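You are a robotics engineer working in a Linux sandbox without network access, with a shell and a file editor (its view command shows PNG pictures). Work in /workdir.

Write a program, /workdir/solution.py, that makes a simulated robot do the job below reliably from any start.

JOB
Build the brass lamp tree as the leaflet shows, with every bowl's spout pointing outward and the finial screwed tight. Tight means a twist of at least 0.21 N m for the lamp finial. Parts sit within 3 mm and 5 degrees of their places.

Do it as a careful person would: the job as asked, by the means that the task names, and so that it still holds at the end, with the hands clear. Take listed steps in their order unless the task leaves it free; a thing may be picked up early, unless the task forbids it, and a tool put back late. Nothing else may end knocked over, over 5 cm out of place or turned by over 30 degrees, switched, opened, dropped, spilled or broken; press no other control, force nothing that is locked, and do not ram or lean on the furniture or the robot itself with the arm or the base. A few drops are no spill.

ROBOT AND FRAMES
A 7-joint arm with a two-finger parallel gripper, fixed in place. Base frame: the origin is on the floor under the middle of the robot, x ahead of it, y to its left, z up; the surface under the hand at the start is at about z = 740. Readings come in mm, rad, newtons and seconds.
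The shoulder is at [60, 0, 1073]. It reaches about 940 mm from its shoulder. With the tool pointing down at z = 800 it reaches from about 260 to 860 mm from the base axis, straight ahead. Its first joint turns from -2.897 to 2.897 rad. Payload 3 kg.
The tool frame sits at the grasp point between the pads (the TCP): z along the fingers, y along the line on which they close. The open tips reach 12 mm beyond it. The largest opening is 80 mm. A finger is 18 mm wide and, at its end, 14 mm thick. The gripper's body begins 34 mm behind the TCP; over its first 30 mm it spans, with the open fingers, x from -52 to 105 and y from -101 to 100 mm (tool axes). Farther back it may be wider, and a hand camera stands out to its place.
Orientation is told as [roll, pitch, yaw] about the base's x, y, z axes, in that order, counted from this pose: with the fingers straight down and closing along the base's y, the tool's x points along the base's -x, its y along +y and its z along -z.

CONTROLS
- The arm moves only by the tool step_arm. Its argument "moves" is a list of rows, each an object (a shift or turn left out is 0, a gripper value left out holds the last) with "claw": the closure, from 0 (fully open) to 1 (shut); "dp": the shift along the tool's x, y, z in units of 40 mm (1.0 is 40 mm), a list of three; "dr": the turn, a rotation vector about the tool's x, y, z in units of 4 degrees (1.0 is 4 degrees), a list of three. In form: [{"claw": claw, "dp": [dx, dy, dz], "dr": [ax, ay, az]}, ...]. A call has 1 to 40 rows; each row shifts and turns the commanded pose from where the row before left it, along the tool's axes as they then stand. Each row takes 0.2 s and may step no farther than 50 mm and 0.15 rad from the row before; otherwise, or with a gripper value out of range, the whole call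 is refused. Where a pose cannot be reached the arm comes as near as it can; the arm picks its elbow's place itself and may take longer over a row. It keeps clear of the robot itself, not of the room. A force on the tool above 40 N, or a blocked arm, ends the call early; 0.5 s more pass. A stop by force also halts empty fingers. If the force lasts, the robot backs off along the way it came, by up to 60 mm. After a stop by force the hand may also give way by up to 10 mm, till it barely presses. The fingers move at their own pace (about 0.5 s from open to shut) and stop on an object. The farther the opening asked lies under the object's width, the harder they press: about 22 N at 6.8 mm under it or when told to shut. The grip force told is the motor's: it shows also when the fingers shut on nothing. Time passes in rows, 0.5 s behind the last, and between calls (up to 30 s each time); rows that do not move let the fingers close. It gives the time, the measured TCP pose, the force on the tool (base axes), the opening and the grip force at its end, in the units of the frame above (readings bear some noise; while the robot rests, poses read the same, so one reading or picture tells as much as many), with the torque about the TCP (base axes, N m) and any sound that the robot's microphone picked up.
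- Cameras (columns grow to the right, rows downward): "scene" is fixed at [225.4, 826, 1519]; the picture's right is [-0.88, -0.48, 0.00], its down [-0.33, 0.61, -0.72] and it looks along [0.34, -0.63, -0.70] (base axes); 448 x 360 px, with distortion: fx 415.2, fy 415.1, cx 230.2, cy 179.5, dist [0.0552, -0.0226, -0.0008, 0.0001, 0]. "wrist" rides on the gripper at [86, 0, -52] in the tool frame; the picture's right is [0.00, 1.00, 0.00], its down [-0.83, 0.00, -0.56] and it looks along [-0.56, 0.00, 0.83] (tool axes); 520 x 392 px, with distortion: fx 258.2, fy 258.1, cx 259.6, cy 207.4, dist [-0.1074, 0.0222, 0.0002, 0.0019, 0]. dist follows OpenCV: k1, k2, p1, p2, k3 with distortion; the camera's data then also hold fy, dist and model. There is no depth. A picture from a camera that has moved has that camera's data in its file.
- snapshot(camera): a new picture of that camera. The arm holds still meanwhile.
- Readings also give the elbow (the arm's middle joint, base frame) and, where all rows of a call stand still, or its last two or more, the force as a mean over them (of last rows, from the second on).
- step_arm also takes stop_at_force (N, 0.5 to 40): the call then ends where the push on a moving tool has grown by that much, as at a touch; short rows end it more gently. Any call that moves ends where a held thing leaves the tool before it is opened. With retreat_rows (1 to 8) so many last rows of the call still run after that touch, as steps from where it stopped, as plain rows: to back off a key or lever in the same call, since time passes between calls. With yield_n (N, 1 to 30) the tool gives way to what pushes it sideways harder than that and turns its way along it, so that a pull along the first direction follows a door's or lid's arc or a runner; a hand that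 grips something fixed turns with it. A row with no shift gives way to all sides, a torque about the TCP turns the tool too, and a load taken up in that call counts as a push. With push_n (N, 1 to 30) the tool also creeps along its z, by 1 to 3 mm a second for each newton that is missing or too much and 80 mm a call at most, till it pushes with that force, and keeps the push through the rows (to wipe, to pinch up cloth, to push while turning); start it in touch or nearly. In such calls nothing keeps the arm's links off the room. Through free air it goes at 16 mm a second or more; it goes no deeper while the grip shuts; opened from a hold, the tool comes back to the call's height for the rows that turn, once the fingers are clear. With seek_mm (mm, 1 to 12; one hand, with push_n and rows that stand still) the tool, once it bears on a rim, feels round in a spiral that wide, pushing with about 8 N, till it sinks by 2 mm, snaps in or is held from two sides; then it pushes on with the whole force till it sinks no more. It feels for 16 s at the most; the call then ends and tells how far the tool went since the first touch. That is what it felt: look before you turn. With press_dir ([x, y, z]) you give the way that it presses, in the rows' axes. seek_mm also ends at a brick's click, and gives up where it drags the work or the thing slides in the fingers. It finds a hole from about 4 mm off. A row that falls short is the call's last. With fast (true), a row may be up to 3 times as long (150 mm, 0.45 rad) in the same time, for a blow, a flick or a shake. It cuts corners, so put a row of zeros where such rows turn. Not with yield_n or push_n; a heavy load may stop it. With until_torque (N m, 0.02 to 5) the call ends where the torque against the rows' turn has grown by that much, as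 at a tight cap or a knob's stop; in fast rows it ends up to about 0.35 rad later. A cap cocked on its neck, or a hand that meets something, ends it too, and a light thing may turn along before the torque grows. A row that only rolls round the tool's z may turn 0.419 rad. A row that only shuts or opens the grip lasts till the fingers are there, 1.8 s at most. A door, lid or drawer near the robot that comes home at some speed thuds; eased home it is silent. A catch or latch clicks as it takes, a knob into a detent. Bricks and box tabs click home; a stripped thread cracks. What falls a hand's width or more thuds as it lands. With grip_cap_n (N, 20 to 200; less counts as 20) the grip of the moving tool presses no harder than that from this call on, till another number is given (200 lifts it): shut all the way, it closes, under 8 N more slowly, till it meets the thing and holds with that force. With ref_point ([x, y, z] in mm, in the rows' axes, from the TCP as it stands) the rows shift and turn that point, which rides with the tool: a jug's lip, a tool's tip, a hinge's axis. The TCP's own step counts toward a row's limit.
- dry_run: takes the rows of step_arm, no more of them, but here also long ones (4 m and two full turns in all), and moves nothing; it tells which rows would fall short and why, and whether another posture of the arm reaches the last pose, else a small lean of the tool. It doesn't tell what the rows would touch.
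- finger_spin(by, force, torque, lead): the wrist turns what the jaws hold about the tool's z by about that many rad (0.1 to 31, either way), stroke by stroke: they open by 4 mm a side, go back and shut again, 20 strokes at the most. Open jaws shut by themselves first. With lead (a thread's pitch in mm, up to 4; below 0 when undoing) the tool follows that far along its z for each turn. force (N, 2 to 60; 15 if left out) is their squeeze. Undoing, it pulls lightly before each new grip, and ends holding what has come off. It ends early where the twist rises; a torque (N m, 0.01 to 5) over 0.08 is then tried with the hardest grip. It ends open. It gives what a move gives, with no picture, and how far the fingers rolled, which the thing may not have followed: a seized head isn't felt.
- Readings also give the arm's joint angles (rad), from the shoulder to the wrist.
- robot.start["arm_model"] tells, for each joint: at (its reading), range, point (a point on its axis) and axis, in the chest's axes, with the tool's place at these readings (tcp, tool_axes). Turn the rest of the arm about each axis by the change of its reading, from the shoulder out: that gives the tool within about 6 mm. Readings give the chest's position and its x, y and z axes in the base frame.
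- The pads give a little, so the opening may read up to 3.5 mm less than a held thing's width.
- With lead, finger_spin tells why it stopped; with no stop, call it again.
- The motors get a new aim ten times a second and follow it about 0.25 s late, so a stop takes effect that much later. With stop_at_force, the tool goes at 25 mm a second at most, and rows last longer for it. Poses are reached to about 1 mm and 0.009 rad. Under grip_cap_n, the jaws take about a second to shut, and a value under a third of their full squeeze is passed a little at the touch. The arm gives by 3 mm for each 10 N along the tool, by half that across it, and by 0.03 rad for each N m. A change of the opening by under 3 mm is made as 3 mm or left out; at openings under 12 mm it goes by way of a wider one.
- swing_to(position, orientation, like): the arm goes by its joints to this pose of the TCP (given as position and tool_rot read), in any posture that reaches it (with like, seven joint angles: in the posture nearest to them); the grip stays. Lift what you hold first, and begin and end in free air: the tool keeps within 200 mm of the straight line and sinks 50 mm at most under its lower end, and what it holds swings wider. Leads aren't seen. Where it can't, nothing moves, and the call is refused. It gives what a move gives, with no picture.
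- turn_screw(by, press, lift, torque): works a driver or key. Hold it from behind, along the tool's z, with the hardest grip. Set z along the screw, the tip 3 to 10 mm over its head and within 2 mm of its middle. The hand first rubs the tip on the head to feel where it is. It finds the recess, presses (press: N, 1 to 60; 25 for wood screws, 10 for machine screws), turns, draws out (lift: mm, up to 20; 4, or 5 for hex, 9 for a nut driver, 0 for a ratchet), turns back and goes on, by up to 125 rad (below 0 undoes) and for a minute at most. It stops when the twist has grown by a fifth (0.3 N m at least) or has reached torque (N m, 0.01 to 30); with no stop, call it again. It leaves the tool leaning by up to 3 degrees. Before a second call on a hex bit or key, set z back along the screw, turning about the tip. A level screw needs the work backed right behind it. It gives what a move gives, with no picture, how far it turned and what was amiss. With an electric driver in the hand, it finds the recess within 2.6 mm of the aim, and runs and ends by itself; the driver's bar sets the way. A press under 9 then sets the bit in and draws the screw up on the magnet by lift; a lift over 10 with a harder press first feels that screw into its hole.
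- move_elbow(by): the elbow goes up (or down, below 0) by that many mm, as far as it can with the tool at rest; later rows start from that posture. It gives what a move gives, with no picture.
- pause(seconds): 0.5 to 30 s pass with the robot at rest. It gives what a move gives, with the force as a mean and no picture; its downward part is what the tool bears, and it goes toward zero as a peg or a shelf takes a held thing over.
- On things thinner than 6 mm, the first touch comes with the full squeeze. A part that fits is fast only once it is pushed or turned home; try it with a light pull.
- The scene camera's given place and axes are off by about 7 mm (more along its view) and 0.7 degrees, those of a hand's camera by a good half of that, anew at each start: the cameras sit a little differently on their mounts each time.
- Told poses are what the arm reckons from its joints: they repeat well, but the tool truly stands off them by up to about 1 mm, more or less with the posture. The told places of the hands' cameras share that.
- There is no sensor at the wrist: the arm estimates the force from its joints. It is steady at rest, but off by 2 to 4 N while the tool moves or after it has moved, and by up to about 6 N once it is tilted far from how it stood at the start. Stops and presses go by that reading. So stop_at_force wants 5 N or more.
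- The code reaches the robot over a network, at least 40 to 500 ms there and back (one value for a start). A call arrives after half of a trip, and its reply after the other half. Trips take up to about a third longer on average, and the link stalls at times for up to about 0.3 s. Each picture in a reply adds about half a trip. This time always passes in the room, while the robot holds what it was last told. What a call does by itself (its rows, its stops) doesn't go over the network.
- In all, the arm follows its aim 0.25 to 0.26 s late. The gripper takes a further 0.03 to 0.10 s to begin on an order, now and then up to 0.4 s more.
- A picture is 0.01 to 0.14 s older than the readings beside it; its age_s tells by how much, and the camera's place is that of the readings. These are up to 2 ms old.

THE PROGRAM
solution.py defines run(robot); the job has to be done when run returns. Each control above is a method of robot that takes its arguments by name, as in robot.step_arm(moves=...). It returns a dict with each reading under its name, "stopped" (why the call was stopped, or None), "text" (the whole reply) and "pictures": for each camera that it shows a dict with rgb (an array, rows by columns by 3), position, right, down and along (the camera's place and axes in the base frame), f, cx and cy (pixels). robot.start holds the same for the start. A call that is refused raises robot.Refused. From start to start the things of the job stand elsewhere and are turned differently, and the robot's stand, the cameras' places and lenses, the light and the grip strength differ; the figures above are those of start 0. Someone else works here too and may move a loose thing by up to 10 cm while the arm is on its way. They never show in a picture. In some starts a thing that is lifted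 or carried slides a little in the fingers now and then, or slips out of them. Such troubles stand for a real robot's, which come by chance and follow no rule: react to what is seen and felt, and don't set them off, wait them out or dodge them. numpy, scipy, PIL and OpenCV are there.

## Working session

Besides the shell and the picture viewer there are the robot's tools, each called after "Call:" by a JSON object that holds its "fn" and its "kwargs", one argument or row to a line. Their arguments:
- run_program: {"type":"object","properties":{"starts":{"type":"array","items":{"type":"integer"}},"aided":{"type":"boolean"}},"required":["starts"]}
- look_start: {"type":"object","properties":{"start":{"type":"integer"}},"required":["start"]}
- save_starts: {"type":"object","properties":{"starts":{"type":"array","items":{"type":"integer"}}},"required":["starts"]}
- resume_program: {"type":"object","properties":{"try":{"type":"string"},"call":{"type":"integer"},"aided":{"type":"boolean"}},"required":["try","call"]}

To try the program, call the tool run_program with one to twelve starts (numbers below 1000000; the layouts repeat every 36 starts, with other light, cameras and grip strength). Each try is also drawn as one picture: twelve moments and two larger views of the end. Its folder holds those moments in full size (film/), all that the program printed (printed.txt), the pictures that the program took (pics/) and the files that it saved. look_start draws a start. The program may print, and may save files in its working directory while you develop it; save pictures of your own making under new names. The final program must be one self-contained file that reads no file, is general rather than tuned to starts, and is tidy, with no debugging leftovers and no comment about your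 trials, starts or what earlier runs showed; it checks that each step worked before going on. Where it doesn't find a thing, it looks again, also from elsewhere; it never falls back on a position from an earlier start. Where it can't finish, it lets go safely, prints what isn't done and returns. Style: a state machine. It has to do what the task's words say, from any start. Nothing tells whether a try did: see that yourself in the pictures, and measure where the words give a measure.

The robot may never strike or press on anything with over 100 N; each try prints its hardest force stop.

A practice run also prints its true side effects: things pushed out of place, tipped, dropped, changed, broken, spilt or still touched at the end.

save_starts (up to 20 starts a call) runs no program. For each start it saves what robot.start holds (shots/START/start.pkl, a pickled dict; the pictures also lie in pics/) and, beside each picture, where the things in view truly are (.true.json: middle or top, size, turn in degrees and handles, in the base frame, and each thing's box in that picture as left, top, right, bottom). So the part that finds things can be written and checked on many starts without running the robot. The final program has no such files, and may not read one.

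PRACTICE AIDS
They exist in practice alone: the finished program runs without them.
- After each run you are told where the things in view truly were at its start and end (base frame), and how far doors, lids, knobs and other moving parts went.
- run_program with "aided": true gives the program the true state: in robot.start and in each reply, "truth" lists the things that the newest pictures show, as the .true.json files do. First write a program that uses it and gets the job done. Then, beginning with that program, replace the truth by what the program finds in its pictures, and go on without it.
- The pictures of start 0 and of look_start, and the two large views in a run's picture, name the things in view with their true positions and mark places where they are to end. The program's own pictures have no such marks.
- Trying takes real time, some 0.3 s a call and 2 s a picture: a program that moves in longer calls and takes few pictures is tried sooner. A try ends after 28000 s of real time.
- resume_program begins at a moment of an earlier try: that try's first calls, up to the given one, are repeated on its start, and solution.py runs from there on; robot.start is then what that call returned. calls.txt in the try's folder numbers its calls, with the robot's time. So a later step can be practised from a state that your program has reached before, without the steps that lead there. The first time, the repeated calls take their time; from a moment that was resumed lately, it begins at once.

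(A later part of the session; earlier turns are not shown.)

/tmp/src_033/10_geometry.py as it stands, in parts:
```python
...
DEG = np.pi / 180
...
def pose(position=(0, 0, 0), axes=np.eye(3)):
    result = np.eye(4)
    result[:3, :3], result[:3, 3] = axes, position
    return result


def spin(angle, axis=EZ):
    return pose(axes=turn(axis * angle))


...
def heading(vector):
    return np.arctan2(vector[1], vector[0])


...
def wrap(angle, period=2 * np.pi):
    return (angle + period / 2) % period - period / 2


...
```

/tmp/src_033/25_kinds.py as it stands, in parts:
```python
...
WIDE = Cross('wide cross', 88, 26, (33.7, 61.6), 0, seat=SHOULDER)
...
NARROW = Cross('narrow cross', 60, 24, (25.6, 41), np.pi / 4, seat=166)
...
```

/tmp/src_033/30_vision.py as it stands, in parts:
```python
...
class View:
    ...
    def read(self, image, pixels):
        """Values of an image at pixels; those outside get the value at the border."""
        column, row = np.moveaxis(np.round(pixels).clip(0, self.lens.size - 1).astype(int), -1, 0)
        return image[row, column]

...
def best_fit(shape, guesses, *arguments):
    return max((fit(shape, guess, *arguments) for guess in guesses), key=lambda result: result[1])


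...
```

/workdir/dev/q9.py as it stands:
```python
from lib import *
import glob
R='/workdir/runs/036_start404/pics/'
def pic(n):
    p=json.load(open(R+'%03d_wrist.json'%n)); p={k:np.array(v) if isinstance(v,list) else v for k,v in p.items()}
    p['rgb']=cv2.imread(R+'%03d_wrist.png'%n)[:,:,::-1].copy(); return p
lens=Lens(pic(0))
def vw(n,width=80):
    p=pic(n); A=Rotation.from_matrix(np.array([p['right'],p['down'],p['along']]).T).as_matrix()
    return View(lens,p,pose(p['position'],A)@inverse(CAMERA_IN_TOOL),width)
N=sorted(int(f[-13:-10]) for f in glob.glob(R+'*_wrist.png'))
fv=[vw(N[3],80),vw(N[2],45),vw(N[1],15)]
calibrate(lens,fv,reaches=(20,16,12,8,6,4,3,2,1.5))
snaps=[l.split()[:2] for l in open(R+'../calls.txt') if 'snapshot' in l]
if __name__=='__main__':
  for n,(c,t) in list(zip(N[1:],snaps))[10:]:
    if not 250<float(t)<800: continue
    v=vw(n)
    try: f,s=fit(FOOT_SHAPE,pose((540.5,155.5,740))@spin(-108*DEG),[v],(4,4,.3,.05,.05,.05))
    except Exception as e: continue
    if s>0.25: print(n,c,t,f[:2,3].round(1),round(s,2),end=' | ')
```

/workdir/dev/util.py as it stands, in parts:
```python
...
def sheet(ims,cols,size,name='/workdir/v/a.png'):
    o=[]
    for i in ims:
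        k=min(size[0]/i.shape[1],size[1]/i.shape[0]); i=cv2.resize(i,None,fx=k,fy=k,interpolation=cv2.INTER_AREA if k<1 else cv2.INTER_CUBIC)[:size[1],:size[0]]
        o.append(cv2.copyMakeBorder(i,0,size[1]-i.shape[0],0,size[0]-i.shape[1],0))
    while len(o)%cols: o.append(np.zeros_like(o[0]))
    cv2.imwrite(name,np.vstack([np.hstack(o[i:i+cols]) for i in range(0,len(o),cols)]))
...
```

```bash
cd /workdir; grep -n "def find_rod" -A95 src/66_finding.py; grep -n "def rod_turn" -A32 src/66_finding.py; grep -n "def stand_foot" -A75 src/65_scene.py
```

```text
277:def find_rod(scene, foot, views, held=()):
278-    """The pose of the foot that puts its rod where the views show it, and its support. When only the rod's tip
279-    is left to see, the cross under it tells how far away it is."""
280-    guess, spread, least = foot.frame, 1.5, 0
281-    for cross in [part for part in scene.built if part.kind is NARROW]:
282-        frame, least = find_cross(scene, cross, views, held)
283-        guess, spread = shifted(guess, (frame - cross.frame)[:3, 3] * [1, 1, 0]), 0.5
284-    bottom = max([SHOULDER] + [part.kind.seat + part.kind.shape.points[:, 2].max() for part in scene.built])
285-    frame, support = fit(rod_shape(bottom), guess, views, (spread, spread, 0.3, 0.02, 0.02, 0.02), (6, 5, 4, 3, 2, 1.5),
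286-                         [*scene.drawn([foot]), *held])
287-    return (frame, support) if support > SEEN else (guess, max(support, least))
288-
289-
290-def find_cross(scene, cross, views, held=()):
291-    """The pose of a cross that lies on its seat, and its support."""
292-    fits = [fit(cross.kind.shape, scene.in_seat(cross) @ spin(angle * DEG), views, (1, 1, 0.3, 0.2, 0.2, 2),
293-                (8, 6, 4, 3, 2, 1.5), [*scene.drawn([cross]), *held]) for angle in (0, -4, 4)]
294-    return max(fits, key=lambda result: result[1] + 0.05 * (result is fits[0]))
295-
296-
297-def find_on_lamp(scene, part, views):
298-    """Brings the pose of a part on the lamp up to date, and tells whether the views show it there."""
299-    kind, known, spread = part.kind, scene.drawn([part]), (2, 2, 0.3, 0.5, 0.5, 3)
300-    if isinstance(kind, Cross):
301-        frame, support = find_cross(scene, part, views)
302-    else:
303-        depths = np.arange(0, FINIAL.seat - FINIAL_HOME + 1, 1.5) if kind is FINIAL else [0]
304-        guesses = [shifted(scene.in_seat(part), -depth * EZ) for depth in depths]
305-        frame, support = best_fit(kind.shape, guesses, views, spread, (10, 8, 6, 4, 3, 2, 1.5), known)
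306-    if isinstance(kind, Bowl):
307-        frame, support = aim_spout(kind, frame, views, spread, known, 12 if support > 0.45 else 180)
308-    if support < 0.45:
309-        raised = [shifted(frame, height * EZ) for height in np.arange(3, scene.seat_of(part).entry + 3, 4)]
310-        stuck, better = best_fit(kind.shape, raised, views, (2, 2, 2, 5, 5, 5), (8, 6, 4, 3, 2, 1.5), known)
311-        if better > max(support + 0.12, 0.42):
312-            frame, support = stuck, better
313-    if support > SEEN:
314-        part.frame, part.support = frame, support
315-        if scene.is_seated(part) and kind is not FINIAL:
316-            part.frame = scene.in_seat(part)
317-    return support > SEEN
318-
319-
111:def rod_turn(view, foot):
112-    """By how much the square rod is turned against a pose of the foot, from where its nearest corner shows
113-    between the two beside it."""
114-    eye, reach = apply(inverse(foot), view.camera[:3, 3]), 4 * np.sqrt(2)
115-    across = np.arange(-8, 8, 0.04)
116-    grid = np.arange(107, 181)[:, None, None] * EZ + across[:, None] * level(heading(eye) + np.pi / 2)
117-    strip = cv2.remap(view.colour, view.project(apply(foot, grid))[0].astype(np.float32), None, cv2.INTER_CUBIC)
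118-    slope = np.linalg.norm(np.gradient(cv2.GaussianBlur(strip, (0, 0), 4), across, axis=1), axis=2).mean(0)
119-    peaks = [np.argmax(slope * inside) for inside in (across < -4, np.abs(across) < 2, across > 4)]
120-    crests = [np.maximum(slope - 0.6 * slope[k], 0) * (np.abs(across - across[k]) < 1.2) for k in peaks]
121-    left, corner, right = (crest @ across / crest.sum() for crest in crests)
122-    aside = (corner - (left + right) / 2) * (1 - reach / np.linalg.norm(eye[:2]))
123-    return wrap(heading(eye) + np.arcsin(aside / reach) - np.pi / 4, np.pi / 2)
124-
125-
126-def sightings(scene, views, kinds, searched=()):
127-    """Spots with metal that no known thing accounts for, each with the kinds of part that it may be.
128-    A cross that lies partly on the foot shows only faintly; such a spot comes last."""
129-    chart = Chart(views, scene.table + 18, scene.drawn())
130-    open_area = chart.area(scene.outline)
131-    open_area = cv2.erode(open_area, np.ones((11, 11)))
132-    for spot in searched:
133-        open_area *= 1 - chart.area(spot + circle(25, 0))
134-    crosses, found, faint = [kind for kind in kinds if isinstance(kind, Cross)], [], []
135-    for kind in crosses:
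136-        pattern = [(kind.shape.points[piece], 1) for piece in kind.shape.pieces]
137-        score, frame = chart.match(chart.tints['brass'] * open_area, pattern, np.arange(0, 90, 5) * DEG)
138-        if score > 0.08 and all(np.linalg.norm(frame[:3, 3] - spot) > 25 for spot in searched):
139-            suspects = crosses + [kind for kind in kinds if kind.metal == 'brass' and kind not in crosses]
140-            if score > 0.22:
141-                return [(frame[:3, 3], suspects)]
142-            faint.append((frame[:3, 3], suspects))
143-    for metal in ('brass', 'copper'):
59:    def stand_foot(self, frame):
60-        """Takes the height of the table and the boards from a pose of the foot."""
61-        self.foot.frame, self.table = frame, frame[2, 3]
62-        self.boards = [shifted(board, EZ * (self.table + BOARD_THICKNESS - board[2, 3])) for board in self.boards]
63-        self.furnish()
64-
65-    def move_lamp(self, frame):
66-        """Gives the foot another pose. The parts on it go along."""
67-        motion = frame @ inverse(self.foot.frame)
68-        for part in [self.foot, *self.built]:
69-            part.frame = motion @ part.frame
70-
71-    def turn_cross(self, cross, frame):
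72-        """Gives a cross on the rod the heading of a pose. Its bowls go along."""
73-        vector = (heading(frame[:3, 0]) - heading(cross.frame[:3, 0])) * EZ
74-        for part in self.built:
75-            if part is cross or isinstance(part.kind, Bowl) and part.kind.cross is cross.kind:
76-                part.frame = turned(part.frame, vector, self.foot.frame[:3, 3])
77-
78-    def all_of(self, kind):
79-        return [part for part in self.built + self.loose if part.kind is kind]
80-
81-    def next_kind(self):
82-        """The kind whose turn it is, or None if all parts are on the lamp."""
83-        return next((kind for kind in KINDS if sum(part.kind is kind for part in self.built) < kind.count), None)
84-
85-    def forget(self, part):
86-        for parts in self.built, self.loose:
87-            if part in parts:
88-                parts.remove(part)
89-
90-    def lamp(self, built=None):
91-        if self.foot is None:
92-            return []
93-        return [part.obstacle(4.0, 16.0) for part in [self.foot, *(self.built if built is None else built)]]
94-
95-    def obstacles(self, without=(), built=None):
96-        built = [part for part in (self.built if built is None else built) if part not in without]
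97-        loose = [part.obstacle() for part in self.loose if part not in without]
98-        return self.furniture + self.unknown + self.lamp(built) + loose
99-
100-    def drawn(self, without=()):
101-        """Shapes and poses of what may hide other things in a picture."""
102-        things = [part.drawn for part in [self.foot, *self.built, *self.loose] if part and part not in without]
103-        return things if self.leaflet is None else things + [(LEAFLET_SHAPE, self.leaflet)]
104-
105-    def ground(self, spots, margin=0.0):
106-        """Height of the table or the board under some spots."""
107-        spots = np.asarray(spots, float)
108-        height = np.full(spots.shape[:-1], self.table)
109-        for board in self.boards:
110-            on_board = np.abs(apply(inverse(board), spots)[..., :2]).max(-1) < BOARD_SIDE / 2 + margin
111-            height = np.where(on_board, board[2, 3], height)
112-        return height
113-
114-    def under_lamp(self, spots, margin=0.0):
115-        """Which spots lie lower than the wide cross, within the reach of its bowls."""
116-        offsets = spots - self.foot.frame[:3, 3]
117-        return (offsets[..., 2] < SHOULDER) & (np.linalg.norm(offsets[..., :2], axis=-1) < 150 + margin)
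118-
119-    def blocks(self, found):
120-        """Obstacles for things that have been sighted but not looked at yet."""
121-        return [Obstacle.solid(pose([*spot[:2], self.ground(spot, 20)]), (-25, -25, 0), (25, 25, 50), 2, 10)
122-                for spot, _ in found]
123-
124-    def bearing(self, spots, kind):
125-        """The least and the greatest height at which a part at these spots may have its lowest point."""
126-        reach = kind.shape.radius
127-        sunk = PEG if isinstance(kind, Bowl) else 0
128-        on_foot = np.linalg.norm((spots - self.foot.middle)[..., :2], axis=-1) < FOOT_RADIUS + reach / 3
129-        return (np.maximum(self.ground(spots, -reach) - sunk, self.table),
130-                np.maximum(self.ground(spots, reach / 3), self.table + 16 * on_foot))
131-
132-    def seats(self, kind, built):
133-        """Where on the lamp a part may go, with the parts 'built' on it."""
134-        if isinstance(kind, Bowl):
```

```bash
cd /workdir; awk '$2>615 && $2<690' runs/036_start404/calls.txt | awk '{printf "%s:%s:%s ", $1,$2,substr($4,1,4)} END{print ""}'; grep -n "def find_lamp" -A16 src/66_finding.py; grep -n "def turn_of" -B22 -A14 src/65_scene.py; cd dev; python - <<'E'
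from lib import *
R='/workdir/runs/036_start404/pics/'
sheet([cv2.imread(R+'%03d_wrist.png'%n) for n in (373,377,387,393,405,407)],3,(520,392))
R='/workdir/runs/036_start384/pics/'
sheet([cv2.imread(R+'%03d_wrist.png'%n) for n in (426,431,435,441,450,455,458,498,502)],3,(450,340),'/workdir/v/b.png')
E
```

```text
326:616.7:step 327:619.0:step 328:619.1:snap 329:621.4:step 330:624.3:swin 331:627.8:step 332:628.0:snap 333:629.2:step 334:630.7:step 335:632.2:step 336:633.6:step 337:635.1:step 338:637.6:step 339:639.0:step 340:641.3:step 341:641.5:snap 342:646.2:step 343:649.2:swin 344:652.0:swin 345:654.3:step 346:656.2:step 347:656.3:snap 348:659.1:step 349:660.6:step 350:662.0:step 351:663.5:step 352:665.2:step 353:666.5:step 354:672.0:step 355:673.5:step 356:675.0:step 357:677.3:step 358:677.5:snap 359:680.9:step 360:681.1:snap 361:685.2:swin 362:686.4:paus 363:686.5:snap 
91:def find_lamp(scene, views, spots=()):
92-    """Follows the lamp if it has been shifted or turned as a whole, by more than a picture may err or a loose
93-    cross may turn. Spots are other places where it may stand."""
94-    foot = scene.foot.frame
95-    shape = Shape([apply(inverse(foot) @ part.frame, part.kind.shape.points[piece])
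96-                   for part in [scene.foot, *scene.built] for piece in part.kind.shape.pieces])
97-    frame, support = fit(shape, foot, views, (3, 3, 0.1, 0.02, 0.02, 3), (8, 6, 4, 3, 2, 1.5))
98-    if support < 0.4:
99-        guesses = [pose([*spot[:2], scene.table], foot[:3, :3]) @ spin(angle * DEG)
100-                   for spot in [foot[:3, 3], *spots] for angle in range(-40, 41, 10)]
101-        moved, better = best_fit(shape, guesses, views, (10, 10, 0.1, 0.02, 0.02, 6), (20, 16, 12, 8, 6, 4, 3, 2, 1.5))
102-        if better > support + 0.1:
103-            frame, support = moved, better
104-    shift, angle = (frame - foot)[:3, 3] * [1, 1, 0], wrap(heading(frame[:3, 0]) - heading(foot[:3, 0]))
105-    if support > SEEN:
106-        is_shifted, is_turned = np.linalg.norm(shift) > 2, scene.clamped or abs(angle) > 7 * DEG
107-        scene.move_lamp(shifted(foot, shift * is_shifted) @ spin(angle * is_turned))
137-            return [Place(frame, cross, PEG) for frame in frames
138-                    if all(gap(frame, part.frame)[0] > 20 for part in built)]
139-        turns = kind.hole_turn + np.arange(4) * np.pi / 2 if isinstance(kind, Cross) else np.arange(0, 360, 15) * DEG
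140-        frames = [self.foot.frame @ pose(EZ * kind.seat) @ spin(angle) for angle in turns]
141-        if kind is STEM:
142-            frames += [frame @ pose(2 * kind.shape.middle) @ spin(np.pi, EX) for frame in frames]
143-        return [Place(frame, self.foot, ROD_TOP - kind.seat) for frame in frames]
144-
145-    def seat_of(self, part):
146-        """The seat that a part on the lamp is in."""
147-        seats = self.seats(part.kind, [other for other in self.built if other is not part])
148-        return min(seats, key=lambda seat: gap(seat.frame, part.frame)[0] + gap(seat.frame, part.frame)[1])
149-
150-    def in_seat(self, part):
151-        """The pose that a part of the lamp has down in its seat, turned as it is."""
152-        return self.seat_of(part).frame @ spin(self.turn_of(part) if part.kind.symmetry else 0)
153-
154-    def is_seated(self, part):
155-        """Whether a part of the lamp is down in its seat. The finial may be anywhere on its thread."""
156-        offset = (part.frame - self.seat_of(part).frame)[:3, 3]
157-        return np.linalg.norm(offset[:2]) < 6 and offset[2] < 3 and abs(part.frame[2, 2]) > np.cos(5 * DEG)
158-
159:    def turn_of(self, part):
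160-        """By how much a part of the lamp is turned against its seat."""
161-        return wrap(heading(part.frame[:3, 0]) - heading(self.seat_of(part).frame[:3, 0]))
162-
163-    def lamp_before(self, kind):
164-        """The parts that will be on the lamp when a kind's turn comes."""
165-        built = []
166-        for earlier in KINDS[:KINDS.index(kind)]:
167-            built += [Part(earlier, seat.frame) for seat in self.seats(earlier, built)[:earlier.count]]
168-        return built
169-
170-    def free_spots(self, part, shoulder):
171-        """Some spots of the table with the most room round them, in easy reach."""
172-        reach, bearing = np.mgrid[330:660:20, -np.pi:np.pi:3 * DEG].reshape(2, -1)
173-        spots = np.c_[reach * np.cos(bearing), reach * np.sin(bearing), 0 * reach] + [*shoulder[:2], self.table]
```

View /workdir/v/a.png

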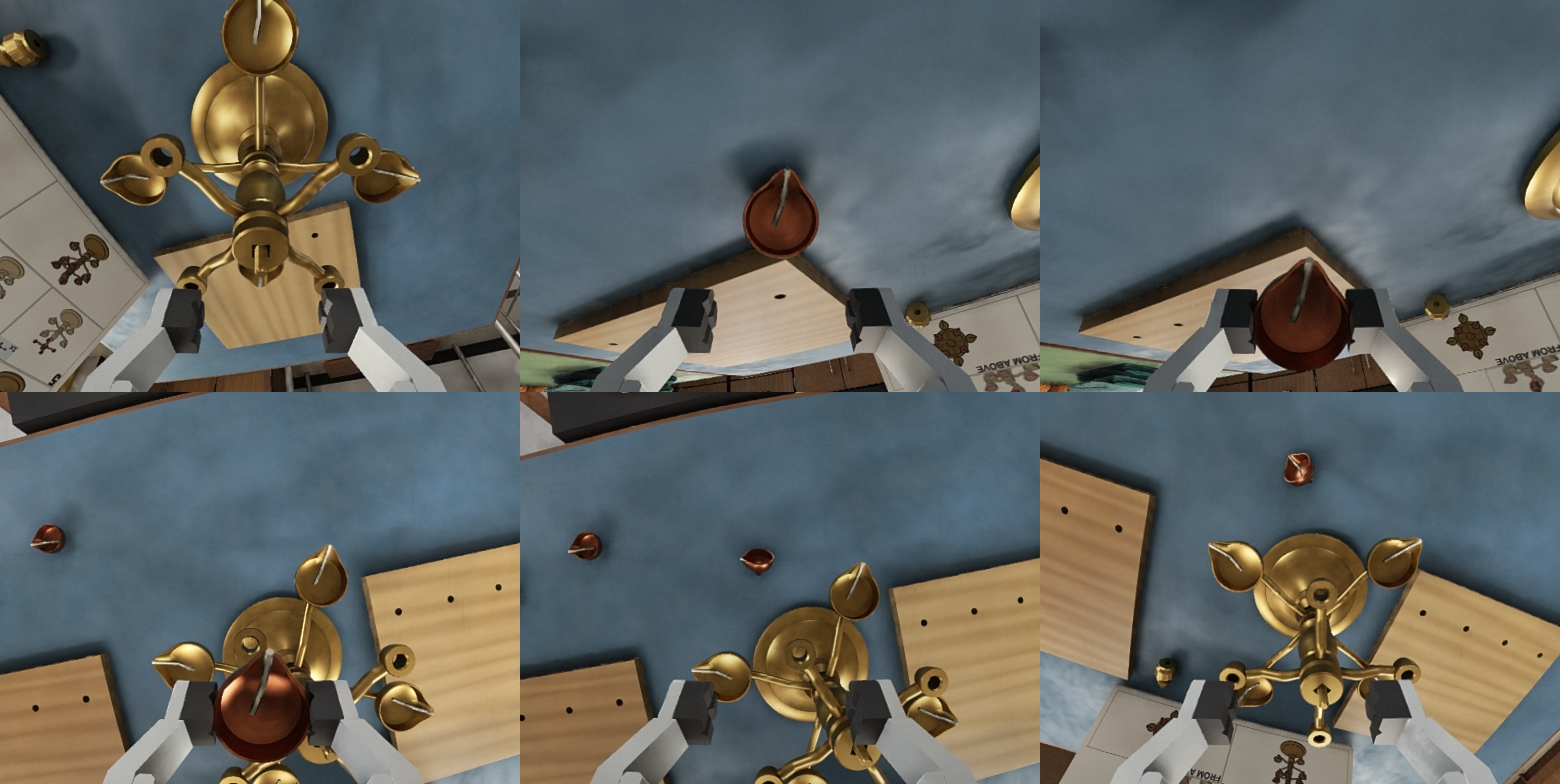

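View /workdir/v/b.png

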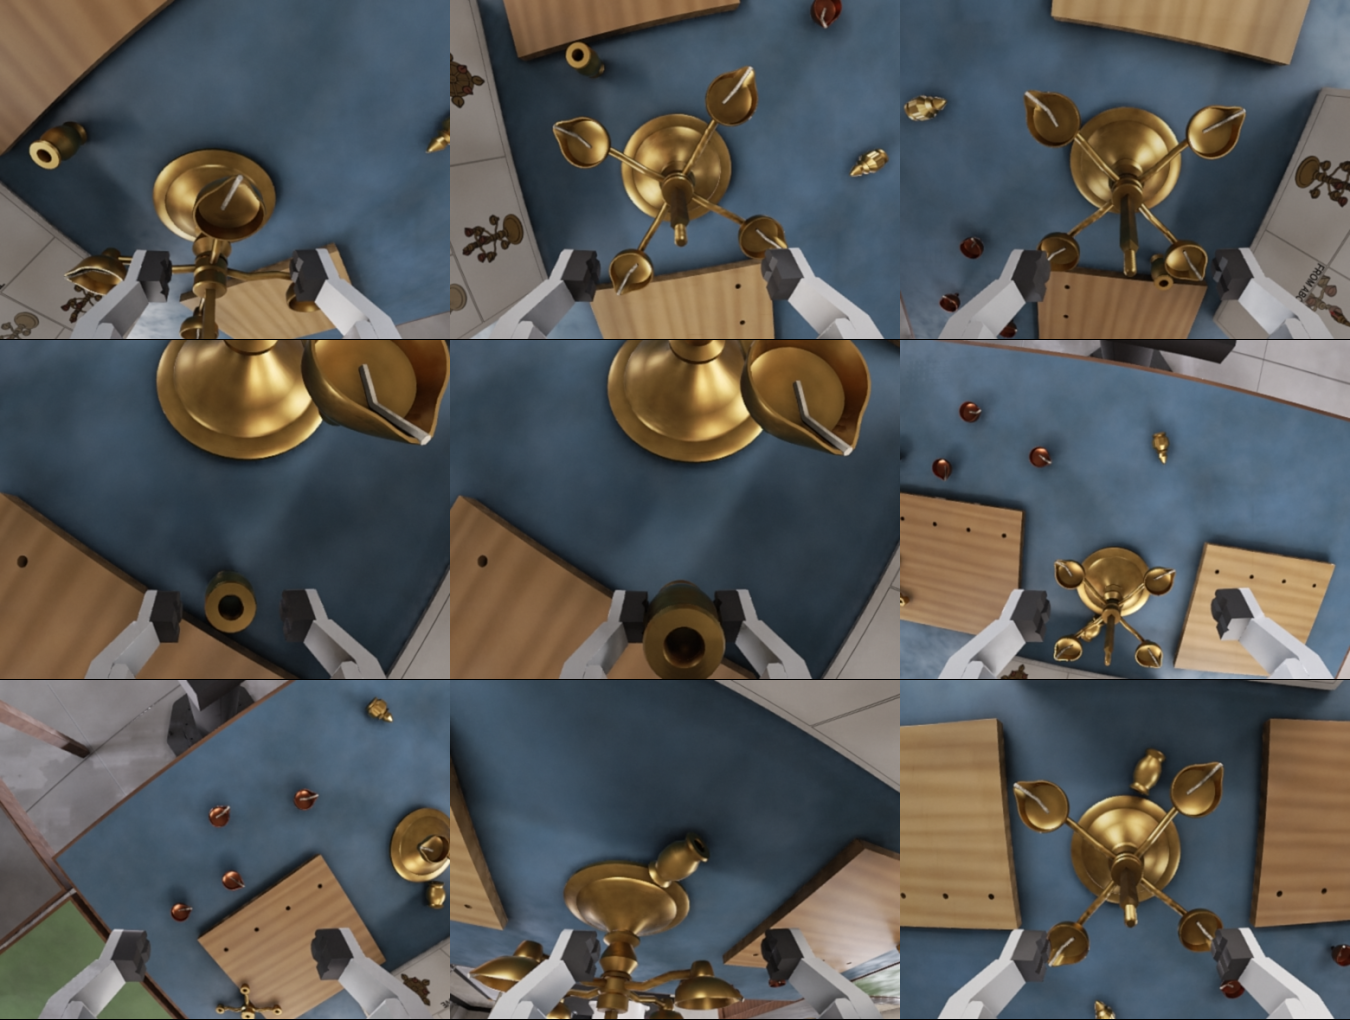

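```bash
cd /workdir; sed -n '/def reach(/,/def view_of/p' src/70_travel.py | head -120; cd dev; cat > q10.py <<'E'
exec(open('q9.py').read().split("if __name__")[0])
for n,xy in ((365,(542.4,152.3)),(373,(542.4,152.3)),(393,(539,157.5)),(405,(539,157.5)),(407,(539,157.5)),(410,(539,157.5)),(414,(539,157.5)),(418,(539,157.5)),(439,(539,157.5)),(452,(539,157.5))):
    v=vw(n,45); out=[]
    for k,a0 in ((WIDE,-108),(NARROW,-108+45)):
        f,s=best_fit(k.shape,[pose((*xy,740+k.seat))@spin((a0+d)*DEG) for d in range(-20,21,4)],[v],(1,1,.3,.2,.2,3),(8,6,4,3,2,1.5))
        out.append('%s %.1f (%.2f)'%(k.name,wrap(heading(f[:3,0])/DEG-a0,90),s))
    print(n,out,ps(v.tool))
for n in (377,387): print(n,ps(vw(n).tool), vw(n).tool[:3,2].round(2))
print(vw(393).tool[:3,2].round(2))
E
python q10.py
```

```text
    def reach(self, goal, angles):
        """Goes straight if the goal is near, the way free and the posture alike, else travels."""
        distance, angle = gap(self.arm.aim, goal)
        alike = np.abs(angles - self.arm.angles).max() < 1.0
        if distance < 160 and angle < 50 * DEG and alike and self.goes_straight(goal):
            self.go(goal, step=25)
        else:
            self.travel(goal, angles)

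    def reach_pose(self, goal):
        angles, cost = self.postures([goal], self.scene.obstacles([self.held]))
        if np.isinf(cost[0]):
            raise Unreachable('a pose is out of reach')
        self.reach(goal, angles[0])

    def dropped(self):
        return self.arm.width < 2

    def back_off(self):
        """While the hand is too near to things to find a way up, takes short steps by feel to where there is room."""
        points = np.vstack([obstacle.points for obstacle in self.scene.obstacles()])
        steps = 12 * unit(np.array([level(side * DEG) + EZ * up for up in (9, 1, 0) for side in range(0, 360, 30)]))
        for _ in range(5):
            if self.held or self.raised(self.arm.aim, self.arm.angles, self.scene.table + ROD_TOP + 80):
                break
            tools = sweep([self.arm.aim] * len(steps), steps, 1e4)[:, -1]
            lack = np.maximum(12 - box_distance(into(tools, points), hand_boxes(self.arm.width)), 0)
            self.arm.line(tools[(lack ** 3).sum(1).argmin()], step=4, stop_at_force=10)

    def rise(self):
        """Lifts the hand straight up over the lamp's height, or as far as nothing known is in the way."""
        self.back_off()
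        if self.scene.built and self.scene.under_lamp(self.arm.aim[:3, 3], 60):
            return
        fixed, boxes = self.scene.lamp() + self.scene.furniture, hand_boxes(self.arm.width)
        path = sweep([self.arm.aim], EZ * max(self.scene.table + ROD_TOP + 80 - self.arm.aim[2, 3], 0), 10)[0]
        free = np.isfinite(crowding(fixed, path[:, None], boxes, -2)) & self.joints.inverse(path)[1]
        self.arm.line(path[np.argmin(np.r_[True, True, free[2:], False]) - 1], step=15)

    def set_down(self, taken):
        """Lowers the held part until it touches, with the hand leaning as at the pose 'taken': on a free spot,
        or else where it was taken."""
        shoulder, boxes = self.joints.shoulder, hand_boxes(self.arm.width + 12)

        def lowest(spot, axes):
            corners = np.vstack([cuboid(*box) for box in boxes]) @ axes.T
            return pose([*spot[:2], self.scene.table + 2.5 - corners[:, 2].min()], axes)

        tools = []
        for spot, swerve in itertools.product(self.scene.free_spots(self.held, shoulder), (0, 60, -60, 120, -120, 180)):
            about = heading(spot - shoulder) - heading(taken[:3, 3] - shoulder) + swerve * DEG
            tools.append(lowest(spot, turn(EZ * about) @ taken[:3, :3]))
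        for tool in [*tools, shifted(taken, 5 * EZ)]:
            path = sweep([tool], 70 * EZ)
            if np.isfinite(crowding(self.scene.obstacles([self.held]), path, boxes)[0]):
                with contextlib.suppress(Unreachable):
                    self.reach_pose(path[0, -1])
                    break
        self.arm.line(lowest(self.arm.aim[:3, 3], self.arm.aim[:3, :3]), step=3, stop_at_force=7)

    def opening(self, tool, width, part):
        """The widest opening, round a part of some width, that leaves the hand room on its way from and to a pose."""
        obstacles = self.scene.obstacles([part])
        path = sweep([tool], self.way_out(tool, self.scene.built) * APPROACH)

        def cost(room):
            boxes = hand_boxes(width + room)
            crowded = crowding(obstacles, path, boxes) + self.rising(path[:, -1], boxes, obstacles, obstacles)
            return crowded[0] - room / 25

        return min(width + min((FINGER_ROOM, 8, 12, 16), key=cost), WIDEST)

    def view_of(self, target, distances, slopes, unlike=(), without=(), sides=np.arange(0, 360, 20) * DEG):
365 ['wide cross 0.0 (0.33)', 'narrow cross -19.7 (0.19)'] [542.1 153.1 987.5 yaw -108.0 tilt 179.7@26]
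373 ['wide cross 0.1 (0.28)', 'narrow cross -0.1 (0.60)'] [542.4 151.0 969.2 yaw -108.0 tilt 179.8@-176]
393 ['wide cross -4.6 (0.24)', 'narrow cross -1.3 (0.48)'] [502.7 132.3 967.3 yaw 168.8 tilt 146.4@166]
405 ['wide cross -7.2 (0.33)', 'narrow cross -6.2 (0.58)'] [490.8 122.0 977.6 yaw 169.7 tilt 146.0@167]
407 ['wide cross -6.7 (0.34)', 'narrow cross -6.1 (0.62)'] [505.1 131.0 991.5 yaw -160.1 tilt 167.7@-160]
410 ['wide cross -7.7 (0.30)', 'narrow cross -6.3 (0.68)'] [472.5 131.3 991.8 yaw -20.1 tilt 167.7@-21]
414 ['wide cross -4.8 (0.30)', 'narrow cross -20.0 (0.00)'] [412.9 97.8 911.9 yaw -120.0 tilt 160.9@-120]
418 ['wide cross -7.7 (0.66)', 'narrow cross -20.0 (0.00)'] [396.3 82.2 826.1 yaw -139.8 tilt 162.2@40]
439 ['wide cross -5.7 (0.34)', 'narrow cross -13.0 (0.58)'] [620.3 122.5 898.3 yaw -26.2 tilt 170.0@154]
452 ['wide cross -0.4 (0.37)', 'narrow cross -3.1 (0.68)'] [623.6 130.2 898.7 yaw -28.1 tilt 170.0@153]
377 [449.1 -43.3 805.0 yaw 148.6 tilt 163.1@-10] [ 0.29 -0.05 -0.96]
387 [448.7 -44.6 813.9 yaw 148.2 tilt 163.2@-10] [ 0.28 -0.05 -0.96]
[-0.54  0.14 -0.83]
```

```bash
cd /workdir; sed -n '1,/def reach(/p' src/70_travel.py; cat runs/036_start404/pics/393_wrist.json | head -c 600; grep -n "ROD_TOP =\|ROD_TOP," src/2*.py | head -3; ls runs/036_start404/film
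```

```text
# --------------------------------------------------------------------------
# Getting the hand from place to place.
# --------------------------------------------------------------------------
APPROACH = 45.0     # the hand comes and goes straight over this distance
FINGER_ROOM = 5.0   # the least by which the fingers open beyond a part's width


class Trouble(Exception):
    """A step did not go as planned."""


class Unreachable(Trouble):
    """There is no way to a pose; the arm has not moved."""


def up_the_pads(tools):
    """The direction nearest to straight up that runs along the pads."""
    across = tools[..., :3, 1]
    return unit(EZ - across * across[..., 2:])


class Pilot:
    SWING_ROOM = 18.0   # swings keep this much more distance
    CRUISE = 125.0      # and this height over the table

    def __init__(self, arm, scene):
        self.arm, self.scene, self.joints = arm, scene, arm.joints
        self.held = None    # the part in the fingers, and its pose in the tool frame
        self.grip = np.eye(4)

    def way_out(self, tools, built):
        """The direction in which the hand leaves a grasp: upward, but straight back from under the lamp's arms."""
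        under = self.scene.under_lamp(tools[..., :3, 3]) & bool(built)
        return np.where(under[..., None], -tools[..., :3, 2], up_the_pads(tools))

    def side_step(self, tools):
        """A level shift away from the lamp."""
        return 70 * unit((tools - self.scene.foot.frame)[..., :3, 3] * [1, 1, 0])

    def rising(self, tools, boxes, lamp, obstacles):
        """What it costs to rise past the lamp from some poses: straight up, or else after a side step."""
        cost = 0.3 * crowding(lamp, sweep(tools, 200 * EZ, 12), boxes)
        blocked = np.flatnonzero(np.isinf(cost) & self.scene.under_lamp(tools[:, :3, 3], 60))
        if len(blocked):
            steps = sweep(tools[blocked], self.side_step(tools[blocked]), 12)
            paths = np.concatenate([steps, sweep(steps[:, -1], 200 * EZ, 12)], 1)
            cost[blocked] = 4 + 0.3 * crowding(obstacles, paths, boxes)
        return cost

    def postures(self, tools, obstacles, shift=None):
        """Joint angles for tool poses (at the end of a straight shift, if given) and what they cost."""
        angles, reached = self.joints.inverse(tools)
        cost = self.joints.strain(angles) + link_crowding(obstacles, self.joints, angles)
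        if shift is not None:
            first = angles
            angles, also = self.joints.inverse(sweep(tools, shift, 1e4)[:, -1], first, 14)
            reached &= also & (np.abs(angles - first).max(1) < 0.35 + np.linalg.norm(shift, axis=-1) / 200)
            cost = np.maximum(cost, self.joints.strain(angles) + link_crowding(obstacles, self.joints, angles))
        return angles, np.where(reached, cost, np.inf)

    def path_is_clear(self, tools, angles=None, extra=0.0):
        obstacles = self.scene.obstacles(without=[self.held])
        cost = crowding(obstacles, tools[None], hand_boxes(self.arm.width), extra)[0]
        if self.held and np.isfinite(cost):
            cost += crowding(obstacles, (tools @ self.grip)[None], self.held.kind.boxes, extra)[0]
        if angles is not None:
            cost += link_crowding(obstacles, self.joints, angles, extra / 2).max()
        return np.isfinite(cost)

    def joint_path(self, start, end):
        angles = np.linspace(start, end, int(np.abs(end - start).max() / 0.035) + 3)
        return self.joints.forward(angles)[0], angles

    def swing_is_clear(self, start, end):
        return self.path_is_clear(*self.joint_path(start, end), self.SWING_ROOM)

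    def raised(self, tool, angles, height):
        """The corners of a way up from a tool pose to a height, and the posture at its end. Where need be,
        the way slants, or begins with a side step."""
        rise = height - tool[2, 3]
        if rise < 10:
            return [tool], angles
        inward = heading(self.joints.shoulder - tool[:3, 3])
        starts = [[tool]] + ([[tool, shifted(tool, self.side_step(tool))]] if self.scene.built else [])
        slants = [(0, 0), (0.4, 0), (0.8, 0), (0.4, 180), *itertools.product((0.4, 0.8), (45, -45, 90, -90, 135, -135))]
        for (slant, side), start in itertools.product(slants, starts):
            corners = start + [shifted(start[-1], rise * (EZ + slant * level(inward + side * DEG)))]
            path = np.vstack([sweep([a], (b - a)[:3, 3], 12)[0, 1:] for a, b in zip(corners, corners[1:])])
            over, reached = self.joints.inverse(corners[1:], [angles] * len(start), 20)
            if reached.all() and np.abs(over - angles).max() < 0.35 + rise / 200 and self.path_is_clear(path, None, -1):
                return corners, over[-1]
        return None

    def travel(self, goal, angles):
        """Up, across by the joints, and down again, no higher than the things in the way demand."""
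        lowest = max(min(self.arm.tool[2, 3], goal[2, 3]), self.scene.table + self.CRUISE)
        for by_middle, height in itertools.product((False, True), np.arange(lowest, lowest + 401, 50)):
            start = self.raised(self.arm.aim, self.arm.angles, height)
            end = start and self.raised(goal, angles, height)
            if not end:
                continue
            stops = [start[1], end[1]]
            if by_middle:
                halfway = (start[1] + end[1]) / 2
                stops.insert(1, np.array([halfway[0], -0.15, 0, 2.0, 0, 1.2, halfway[6]]))
            if all(self.swing_is_clear(a, b) for a, b in zip(stops, stops[1:])):
                for corner in start[0][1:]:
                    self.go(corner, step=35, rest=0)
                for stop in stops[1:-1]:
                    self.swing(self.joints.forward(stop[None])[0][0], stop)
                self.swing(end[0][-1], end[1])
                for corner in end[0][-2::-1]:
                    self.go(corner, step=20)
                return
        raise Unreachable('there is no free way for the arm')

    def swing(self, goal, angles, depth=0):
        """Swings by the joints, in shorter stretches where the tool would stray far from the straight line."""
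        tools, stops = self.joint_path(self.arm.angles, angles)
        spots = tools[:, :3, 3]
        stray = np.linalg.norm(spots - np.linspace(spots[0], spots[-1], len(spots)), axis=1).max()
        if stray < 150 and spots[:, 2].min() > min(spots[0, 2], spots[-1, 2]) - 35:
            try:
                if not self.arm.swing(goal, angles):
                    raise Trouble('the arm was stopped on its way')
                return
            except self.arm.robot.Refused:
                pass
        if depth >= 3:
            raise Trouble('the arm refuses the way')
        half = len(stops) // 2
        self.swing(tools[half], stops[half], depth + 1)
        self.swing(goal, angles, depth + 1)

    def go(self, goal, **options):
        if not self.arm.line(goal, **options):
            raise Trouble('the arm was stopped on its way')

    def goes_straight(self, goal):
        """Whether the straight way to a pose is free and within reach."""
        tools = np.array([between(self.arm.aim, goal, share) for share in np.linspace(0, 1, 12)])
        return self.joints.inverse(tools[-1:], [self.arm.angles], 20)[1][0] and self.path_is_clear(tools[1:], None, 2)

    def reach(self, goal, angles):
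{"position": [460.0, 139.3, 1058.4], "right": [0.2099, 0.9774, 0.0235], "down": [0.9776, -0.2102, 0.0105], "along": [0.0152, 0.0208, -0.9997], "f": 258.2, "cx": 259.6, "cy": 207.4, "fy": 258.1, "dist": [-0.1074, 0.0222, 0.0002, 0.0019, 0], "model": "radial", "age_s": 0.028}src/20_shapes.py:4:SHOULDER, ROD_TOP = 90.0, 204.0     # heights on the foot
00_0s.png
01_42s.png
02_95s.png
03_136s.png
04_230s.png
05_336s.png
06_515s.png
07_711s.png
08_876s.png
09_1023s.png
10_1340s.png
11_1498s.png
```

```bash
cd /workdir; sed -n '1,200p' src/75_planner.py; ls shots | tr '\n' ' ' | cut -c1-300; grep -n "def find_furniture" -A26 src/66_finding.py
```

```text
# --------------------------------------------------------------------------
# Choosing a grasp that works both where a part lies and where it is to go.
# --------------------------------------------------------------------------
MOST_LEAN = 72 * DEG


class Move(typing.NamedTuple):
    cost: float
    part: Part
    hold: Grasp
    places: list


def suited(holds, places):
    """The holds with which the hand comes from above at one of the places."""
    upward = np.array([place.frame[2, :3] for place in places])
    return [hold for hold in holds if (upward @ hold.tool[:3, 2]).min() < -np.cos(MOST_LEAN)]


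class Planner:
    DETOUR = 4.0    # the cost of setting a part down to take it anew

    def __init__(self, pilot):
        self.pilot, self.scene = pilot, pilot.scene
        self.used = []      # the tool poses of the grasps so far

    def access(self, part, frames, holds, built, rise=APPROACH, wanted=True):
        """What it costs to bring the hand to a part and away again: a table by its frames and the holds."""
        frames = np.asarray(frames)
        tools = frames[:, None] @ np.array([hold.tool for hold in holds])
        widths = np.broadcast_to([hold.width for hold in holds], tools.shape[:2])
        usable = wanted & (-tools[..., 2, 2] > np.cos(MOST_LEAN)) & (np.abs(tools[..., 2, 1]) < np.sin(25 * DEG))
        cost = np.where(usable, 1 + tools[..., 2, 2] + 6 * tools[..., 2, 1] ** 2, np.inf)
        obstacles = self.scene.obstacles([part], built)
        lamp = self.scene.lamp([other for other in built if other is not part])
        ways = self.pilot.way_out(tools, built) * rise
        for width in np.unique(widths[usable]):
            boxes, rows = hand_boxes(width + FINGER_ROOM), np.nonzero(usable & (widths == width))
            paths = sweep(tools[rows], ways[rows])
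            extra = crowding(obstacles, paths, boxes)
            alive = np.isfinite(extra)
            if alive.any():
                extra[alive] += self.pilot.rising(paths[alive, -1], boxes, lamp, obstacles)
            if alive.any() and part is not self.pilot.held:
                past_part = np.linalg.inv(frames)[rows[0][alive], None] @ paths[alive, :4]
                extra[alive] += 0.3 * crowding([part.kind.alone], past_part, boxes)
            cost[rows] += extra
        rows = np.nonzero(np.isfinite(cost))
        if len(rows[0]):
            cost[rows] += self.pilot.postures(tools[rows], obstacles, ways[rows])[1]
        return cost

    def placing(self, part, places, holds, built):
        """The same for places. Where the rod is in the hand's way, a part is let go early and slides down the rest.
        Gives the costs, and how far it slides."""
        entry, own = places[0].entry, np.array([[place.cost] for place in places])
        cost = np.full((len(places), len(holds)), np.inf)
        slides = np.zeros(cost.shape)
        for slide in [0, *np.arange(6, entry - 35, 6)]:
            frames = [shifted(place.frame, slide * EZ) for place in places]
            rise = max(APPROACH, entry - slide + 10)
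            higher = self.access(part, frames, holds, built, rise, np.isinf(cost)) + own + slide / 8
            slides[higher < cost] = slide
            cost = np.minimum(cost, higher)
            if cost.min() < 1 + slide / 8:
                break
        return cost, slides

    def targets(self, kind, built):
        """A kind's seats. A bowl may also go into its ring askew, to be turned there."""
        seats = self.scene.seats(kind, built)
        askew = [seat._replace(frame=seat.frame @ spin(angle * DEG), cost=2.5) for seat in seats for angle in (-45, 45)]
        return seats + askew if isinstance(kind, Bowl) else seats

    def disfavour(self, part, holds):
        """What speaks against holds: their own cost, and that the like has been tried on the same spot."""
        tools = part.frame @ np.array([hold.tool for hold in holds])
        cost = np.array([hold.cost for hold in holds], float)
        for used in self.used:
            near = np.linalg.norm(tools[:, :3, 3] - used[:3, 3], axis=1) < 10
            cost += near & ((tools[:, :3, :3] * used[:3, :3]).sum((1, 2)) > 1 + 2 * np.cos(22 * DEG))
        return cost

    def takeable(self, part, holds, built, places=None, most=40):
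        """The best holds on a part, with their costs. Those that can't suit the places are left out."""
        holds = suited(holds, places) if places else holds
        if not holds:
            return [], np.zeros(0)
        cost = self.access(part, [part.frame], holds, built)[0] + self.disfavour(part, holds)
        best = [k for k in np.argsort(cost) if np.isfinite(cost[k])]
        best = best[:most // 2] + best[most // 2::len(best) // most * 2 + 1]
        return [holds[k] for k in best], cost[best]

    def any_holds(self, part):
        """The best holds with which a part can be lifted at all, with their costs."""
        holds, cost = self.takeable(part, part.kind.holds, self.scene.built, most=12)
        if holds and cost[0] < 3 or isinstance(part.kind, Cross):
            return holds, cost
        return self.takeable(part, holds + part.kind.pinches(part.frame), self.scene.built, most=12)

    def direct(self, part, places, built, holds=None):
        """The best move of a part to one of the places, or None."""
        holds, taking = self.takeable(part, holds or part.kind.holds, built, places)
        if holds:
            cost = taking + self.placing(part, places, holds, built)[0].min(0)
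            if np.isfinite(cost.min()):
                return Move(cost.min(), part, holds[cost.argmin()], places)
        return None

    def table_places(self, part, spot, frame):
        """Ways to set a part down on a spot: much as it lies at 'frame', or more upright."""
        kind = part.kind
        lying, roll = min(kind.tilts, key=lambda rest: abs(rest - tilt(frame))), -heading(-frame[2, :2])
        return [Place(kind.resting(spot, side * DEG, rest, roll if rest else 0))
                for rest in kind.tilts[kind.tilts <= lying] for side in range(0, 360, 20)]

    def aside(self, part, later):
        """The best move to a free spot from where the part can be mounted once the parts 'later' are on the lamp."""
        if part.upturned:
            return self.flip(part)
        holds, taking = self.any_holds(part)
        targets, moves = self.targets(part.kind, later), []
        for spot in self.scene.free_spots(part, self.pilot.joints.shoulder) if holds else []:
            places = self.table_places(part, spot, part.frame)
            there = taking + self.placing(part, places, holds, self.scene.built)[0]
            onward = self.onward(part, places, np.isfinite(there.min(1)), targets, later)
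            cost = self.DETOUR + there + onward[:, None]
            if np.isfinite(cost.min()):
                moves.append(Move(cost.min(), part, holds[cost.min(0).argmin()],
                                  [place._replace(cost=extra) for place, extra in zip(places, onward)]))
            if moves and (len(moves) == 3 or moves[-1].cost < self.DETOUR + 5):
                break
        return min(moves, key=lambda move: move.cost, default=None)

    def onward(self, part, places, wanted, targets, later):
        """For each place on the table, what it will cost to mount the part from there."""
        cost = np.full(len(places), np.inf)
        for lying in {round(tilt(place.frame), 2) for place, ok in zip(places, wanted) if ok}:
            rows = [k for k, place in enumerate(places) if wanted[k] and round(tilt(place.frame), 2) == lying]
            up = places[rows[0]].frame[2, :3]
            holds = suited(suited(part.kind.holds, targets), [places[rows[0]]])
            holds = [hold for hold in holds if abs(up @ hold.tool[:3, 1]) < 0.1]
            holds = sorted(holds, key=lambda hold: hold.cost + up @ hold.tool[:3, 2])[:60]
            taking = self.access(part, [places[k].frame for k in rows], holds, later) + [hold.cost for hold in holds]
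            best = [k for k in np.argsort(taking.min(0))[:24] if np.isfinite(taking[:, k].min())]
            if best:
                mounting = self.placing(part, targets, [holds[k] for k in best], later)[0].min(0)
                cost[rows] = (taking[:, best] + mounting).min(1)
        return cost

    def flip(self, part):
        """A move that stands an upturned bowl on its edge, from where it rolls onto its side."""
        for spot in self.scene.free_spots(part, self.pilot.joints.shoulder):
            places = [Place(part.kind.resting(spot + 2 * EZ, side * DEG, lying * DEG, roll * DEG),
                            cost=(lying - 85) / 10 + ((roll - 180) / 70) ** 2)
                      for side in range(0, 360, 30) for lying in (85, 92, 99) for roll in range(75, 286, 15)]
            move = self.direct(part, places, self.scene.built, part.kind.peg_holds)
            if move:
                return move._replace(cost=move.cost + 2 * self.DETOUR)
        return None

    def lifting_out(self, part):
        """A move that takes an upturned bowl, as it is, to where there is room to flip it, or None."""
        for spot in self.scene.free_spots(part, self.pilot.joints.shoulder) if part.upturned else []:
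            places = [Place(part.kind.resting(spot, side * DEG, np.pi)) for side in range(0, 360, 30)]
            move = self.direct(part, places, self.scene.built, part.kind.peg_holds + part.kind.steep_peg_holds)
            if move:
                return move
        return None

    def adjusting(self, part):
        """A move that brings a part of the lamp to its seat without lifting it off, or None."""
        seat = self.scene.seat_of(part)
        holds, taking = self.takeable(part, part.kind.holds, self.scene.built)
        if holds:
            frames = [between(part.frame, seat.frame, share) for share in (0.33, 0.67, 1)]
            tools, joints = np.array([hold.tool for hold in holds]), self.pilot.joints
            angles, reached = joints.inverse(seat.frame @ tools, joints.inverse(part.frame @ tools)[0], 20)
            turning = np.where(reached, 4 * joints.strain(angles), np.inf)
            cost = taking + turning + self.access(part, frames, holds, self.scene.built).max(0)
            if np.isfinite(cost.min()):
                return Move(cost.min(), part, holds[cost.argmin()], [seat])
        return None

    def making_room(self, part):
        """A move that takes a neighbour out of the way of a part, or None."""
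        away = {other: np.linalg.norm(other.middle - part.middle) for other in self.scene.loose if other is not part}
        for other in sorted((other for other in away if away[other] < 200), key=away.get)[:3]:
            self.scene.loose.remove(other)
            helps = self.flip(part) if part.upturned else self.any_holds(part)[0]
            self.scene.loose.append(other)
            move = helps and self.aside(other, self.scene.lamp_before(other.kind))
            if move:
                return move
        return None

    def next_move(self, part):
        """The best move that brings a part onto the lamp or nearer to that, or None."""
        move = None if part.upturned else self.direct(part, self.targets(part.kind, self.scene.built), self.scene.built)
        if move and move.cost < self.DETOUR + 4:
0 1 10 11 12 13 14 15 16 17 18 19 2 20 21 22 23 24 25 26 27 28 29 3 30 31 32 33 34 35 36 37 38 39 4 5 6 7 8 9 
54:def find_furniture(scene, views):
55-    """Enters the table's outline, the foot, the boards and the leaflet into the scene."""
56-    chart = Chart(views, scene.table + 8)
57-    scene.outline = chart.table_outline(scene.outline)
58-    tints, on_table = chart.tints, chart.area(scene.outline)
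59-    brass = (tints['brass'] - tints['cloth'] - tints['wood']) * on_table
60-    score, foot = chart.match(brass, [(circle(FOOT_RADIUS, 0), 1)])
61-    if scene.built:
62-        find_lamp(scene, views, [foot[:3, 3]])
63-    elif score < 0.35:
64-        raise Trouble('the foot is not in sight')
65-    else:
66-        scene.foot = Part(FOOT, fit(FOOT_SHAPE, shifted(foot, -8 * EZ), views, (6, 6, 1, 0.1, 0.1, 0.1))[0])
67-
68-    half = BOARD_SIDE / 2
69-    board_shape = Shape([cuboid((-half, -half, -1), (half, half, 0))])
70-    wood, boards = (tints['wood'] - tints['cloth']) * on_table, []
71-    while True:
72-        score, board = chart.match(wood, [(board_shape.points, 1)], np.arange(0, 90, 3) * DEG)
73-        if score < 0.6:
74-            break
75-        wood *= 1 - chart.area(apply(board, board_shape.points))
76-        board = shifted(board, EZ * (BOARD_THICKNESS - 8))
77-        boards.append(fit(board_shape, board, views, (6, 6, 0.1, 0.05, 0.05, 3), others=scene.drawn())[0])
78-    scene.boards = max(boards, scene.boards, key=len)
79-
80-    half = LEAFLET_WIDTH / 2
```

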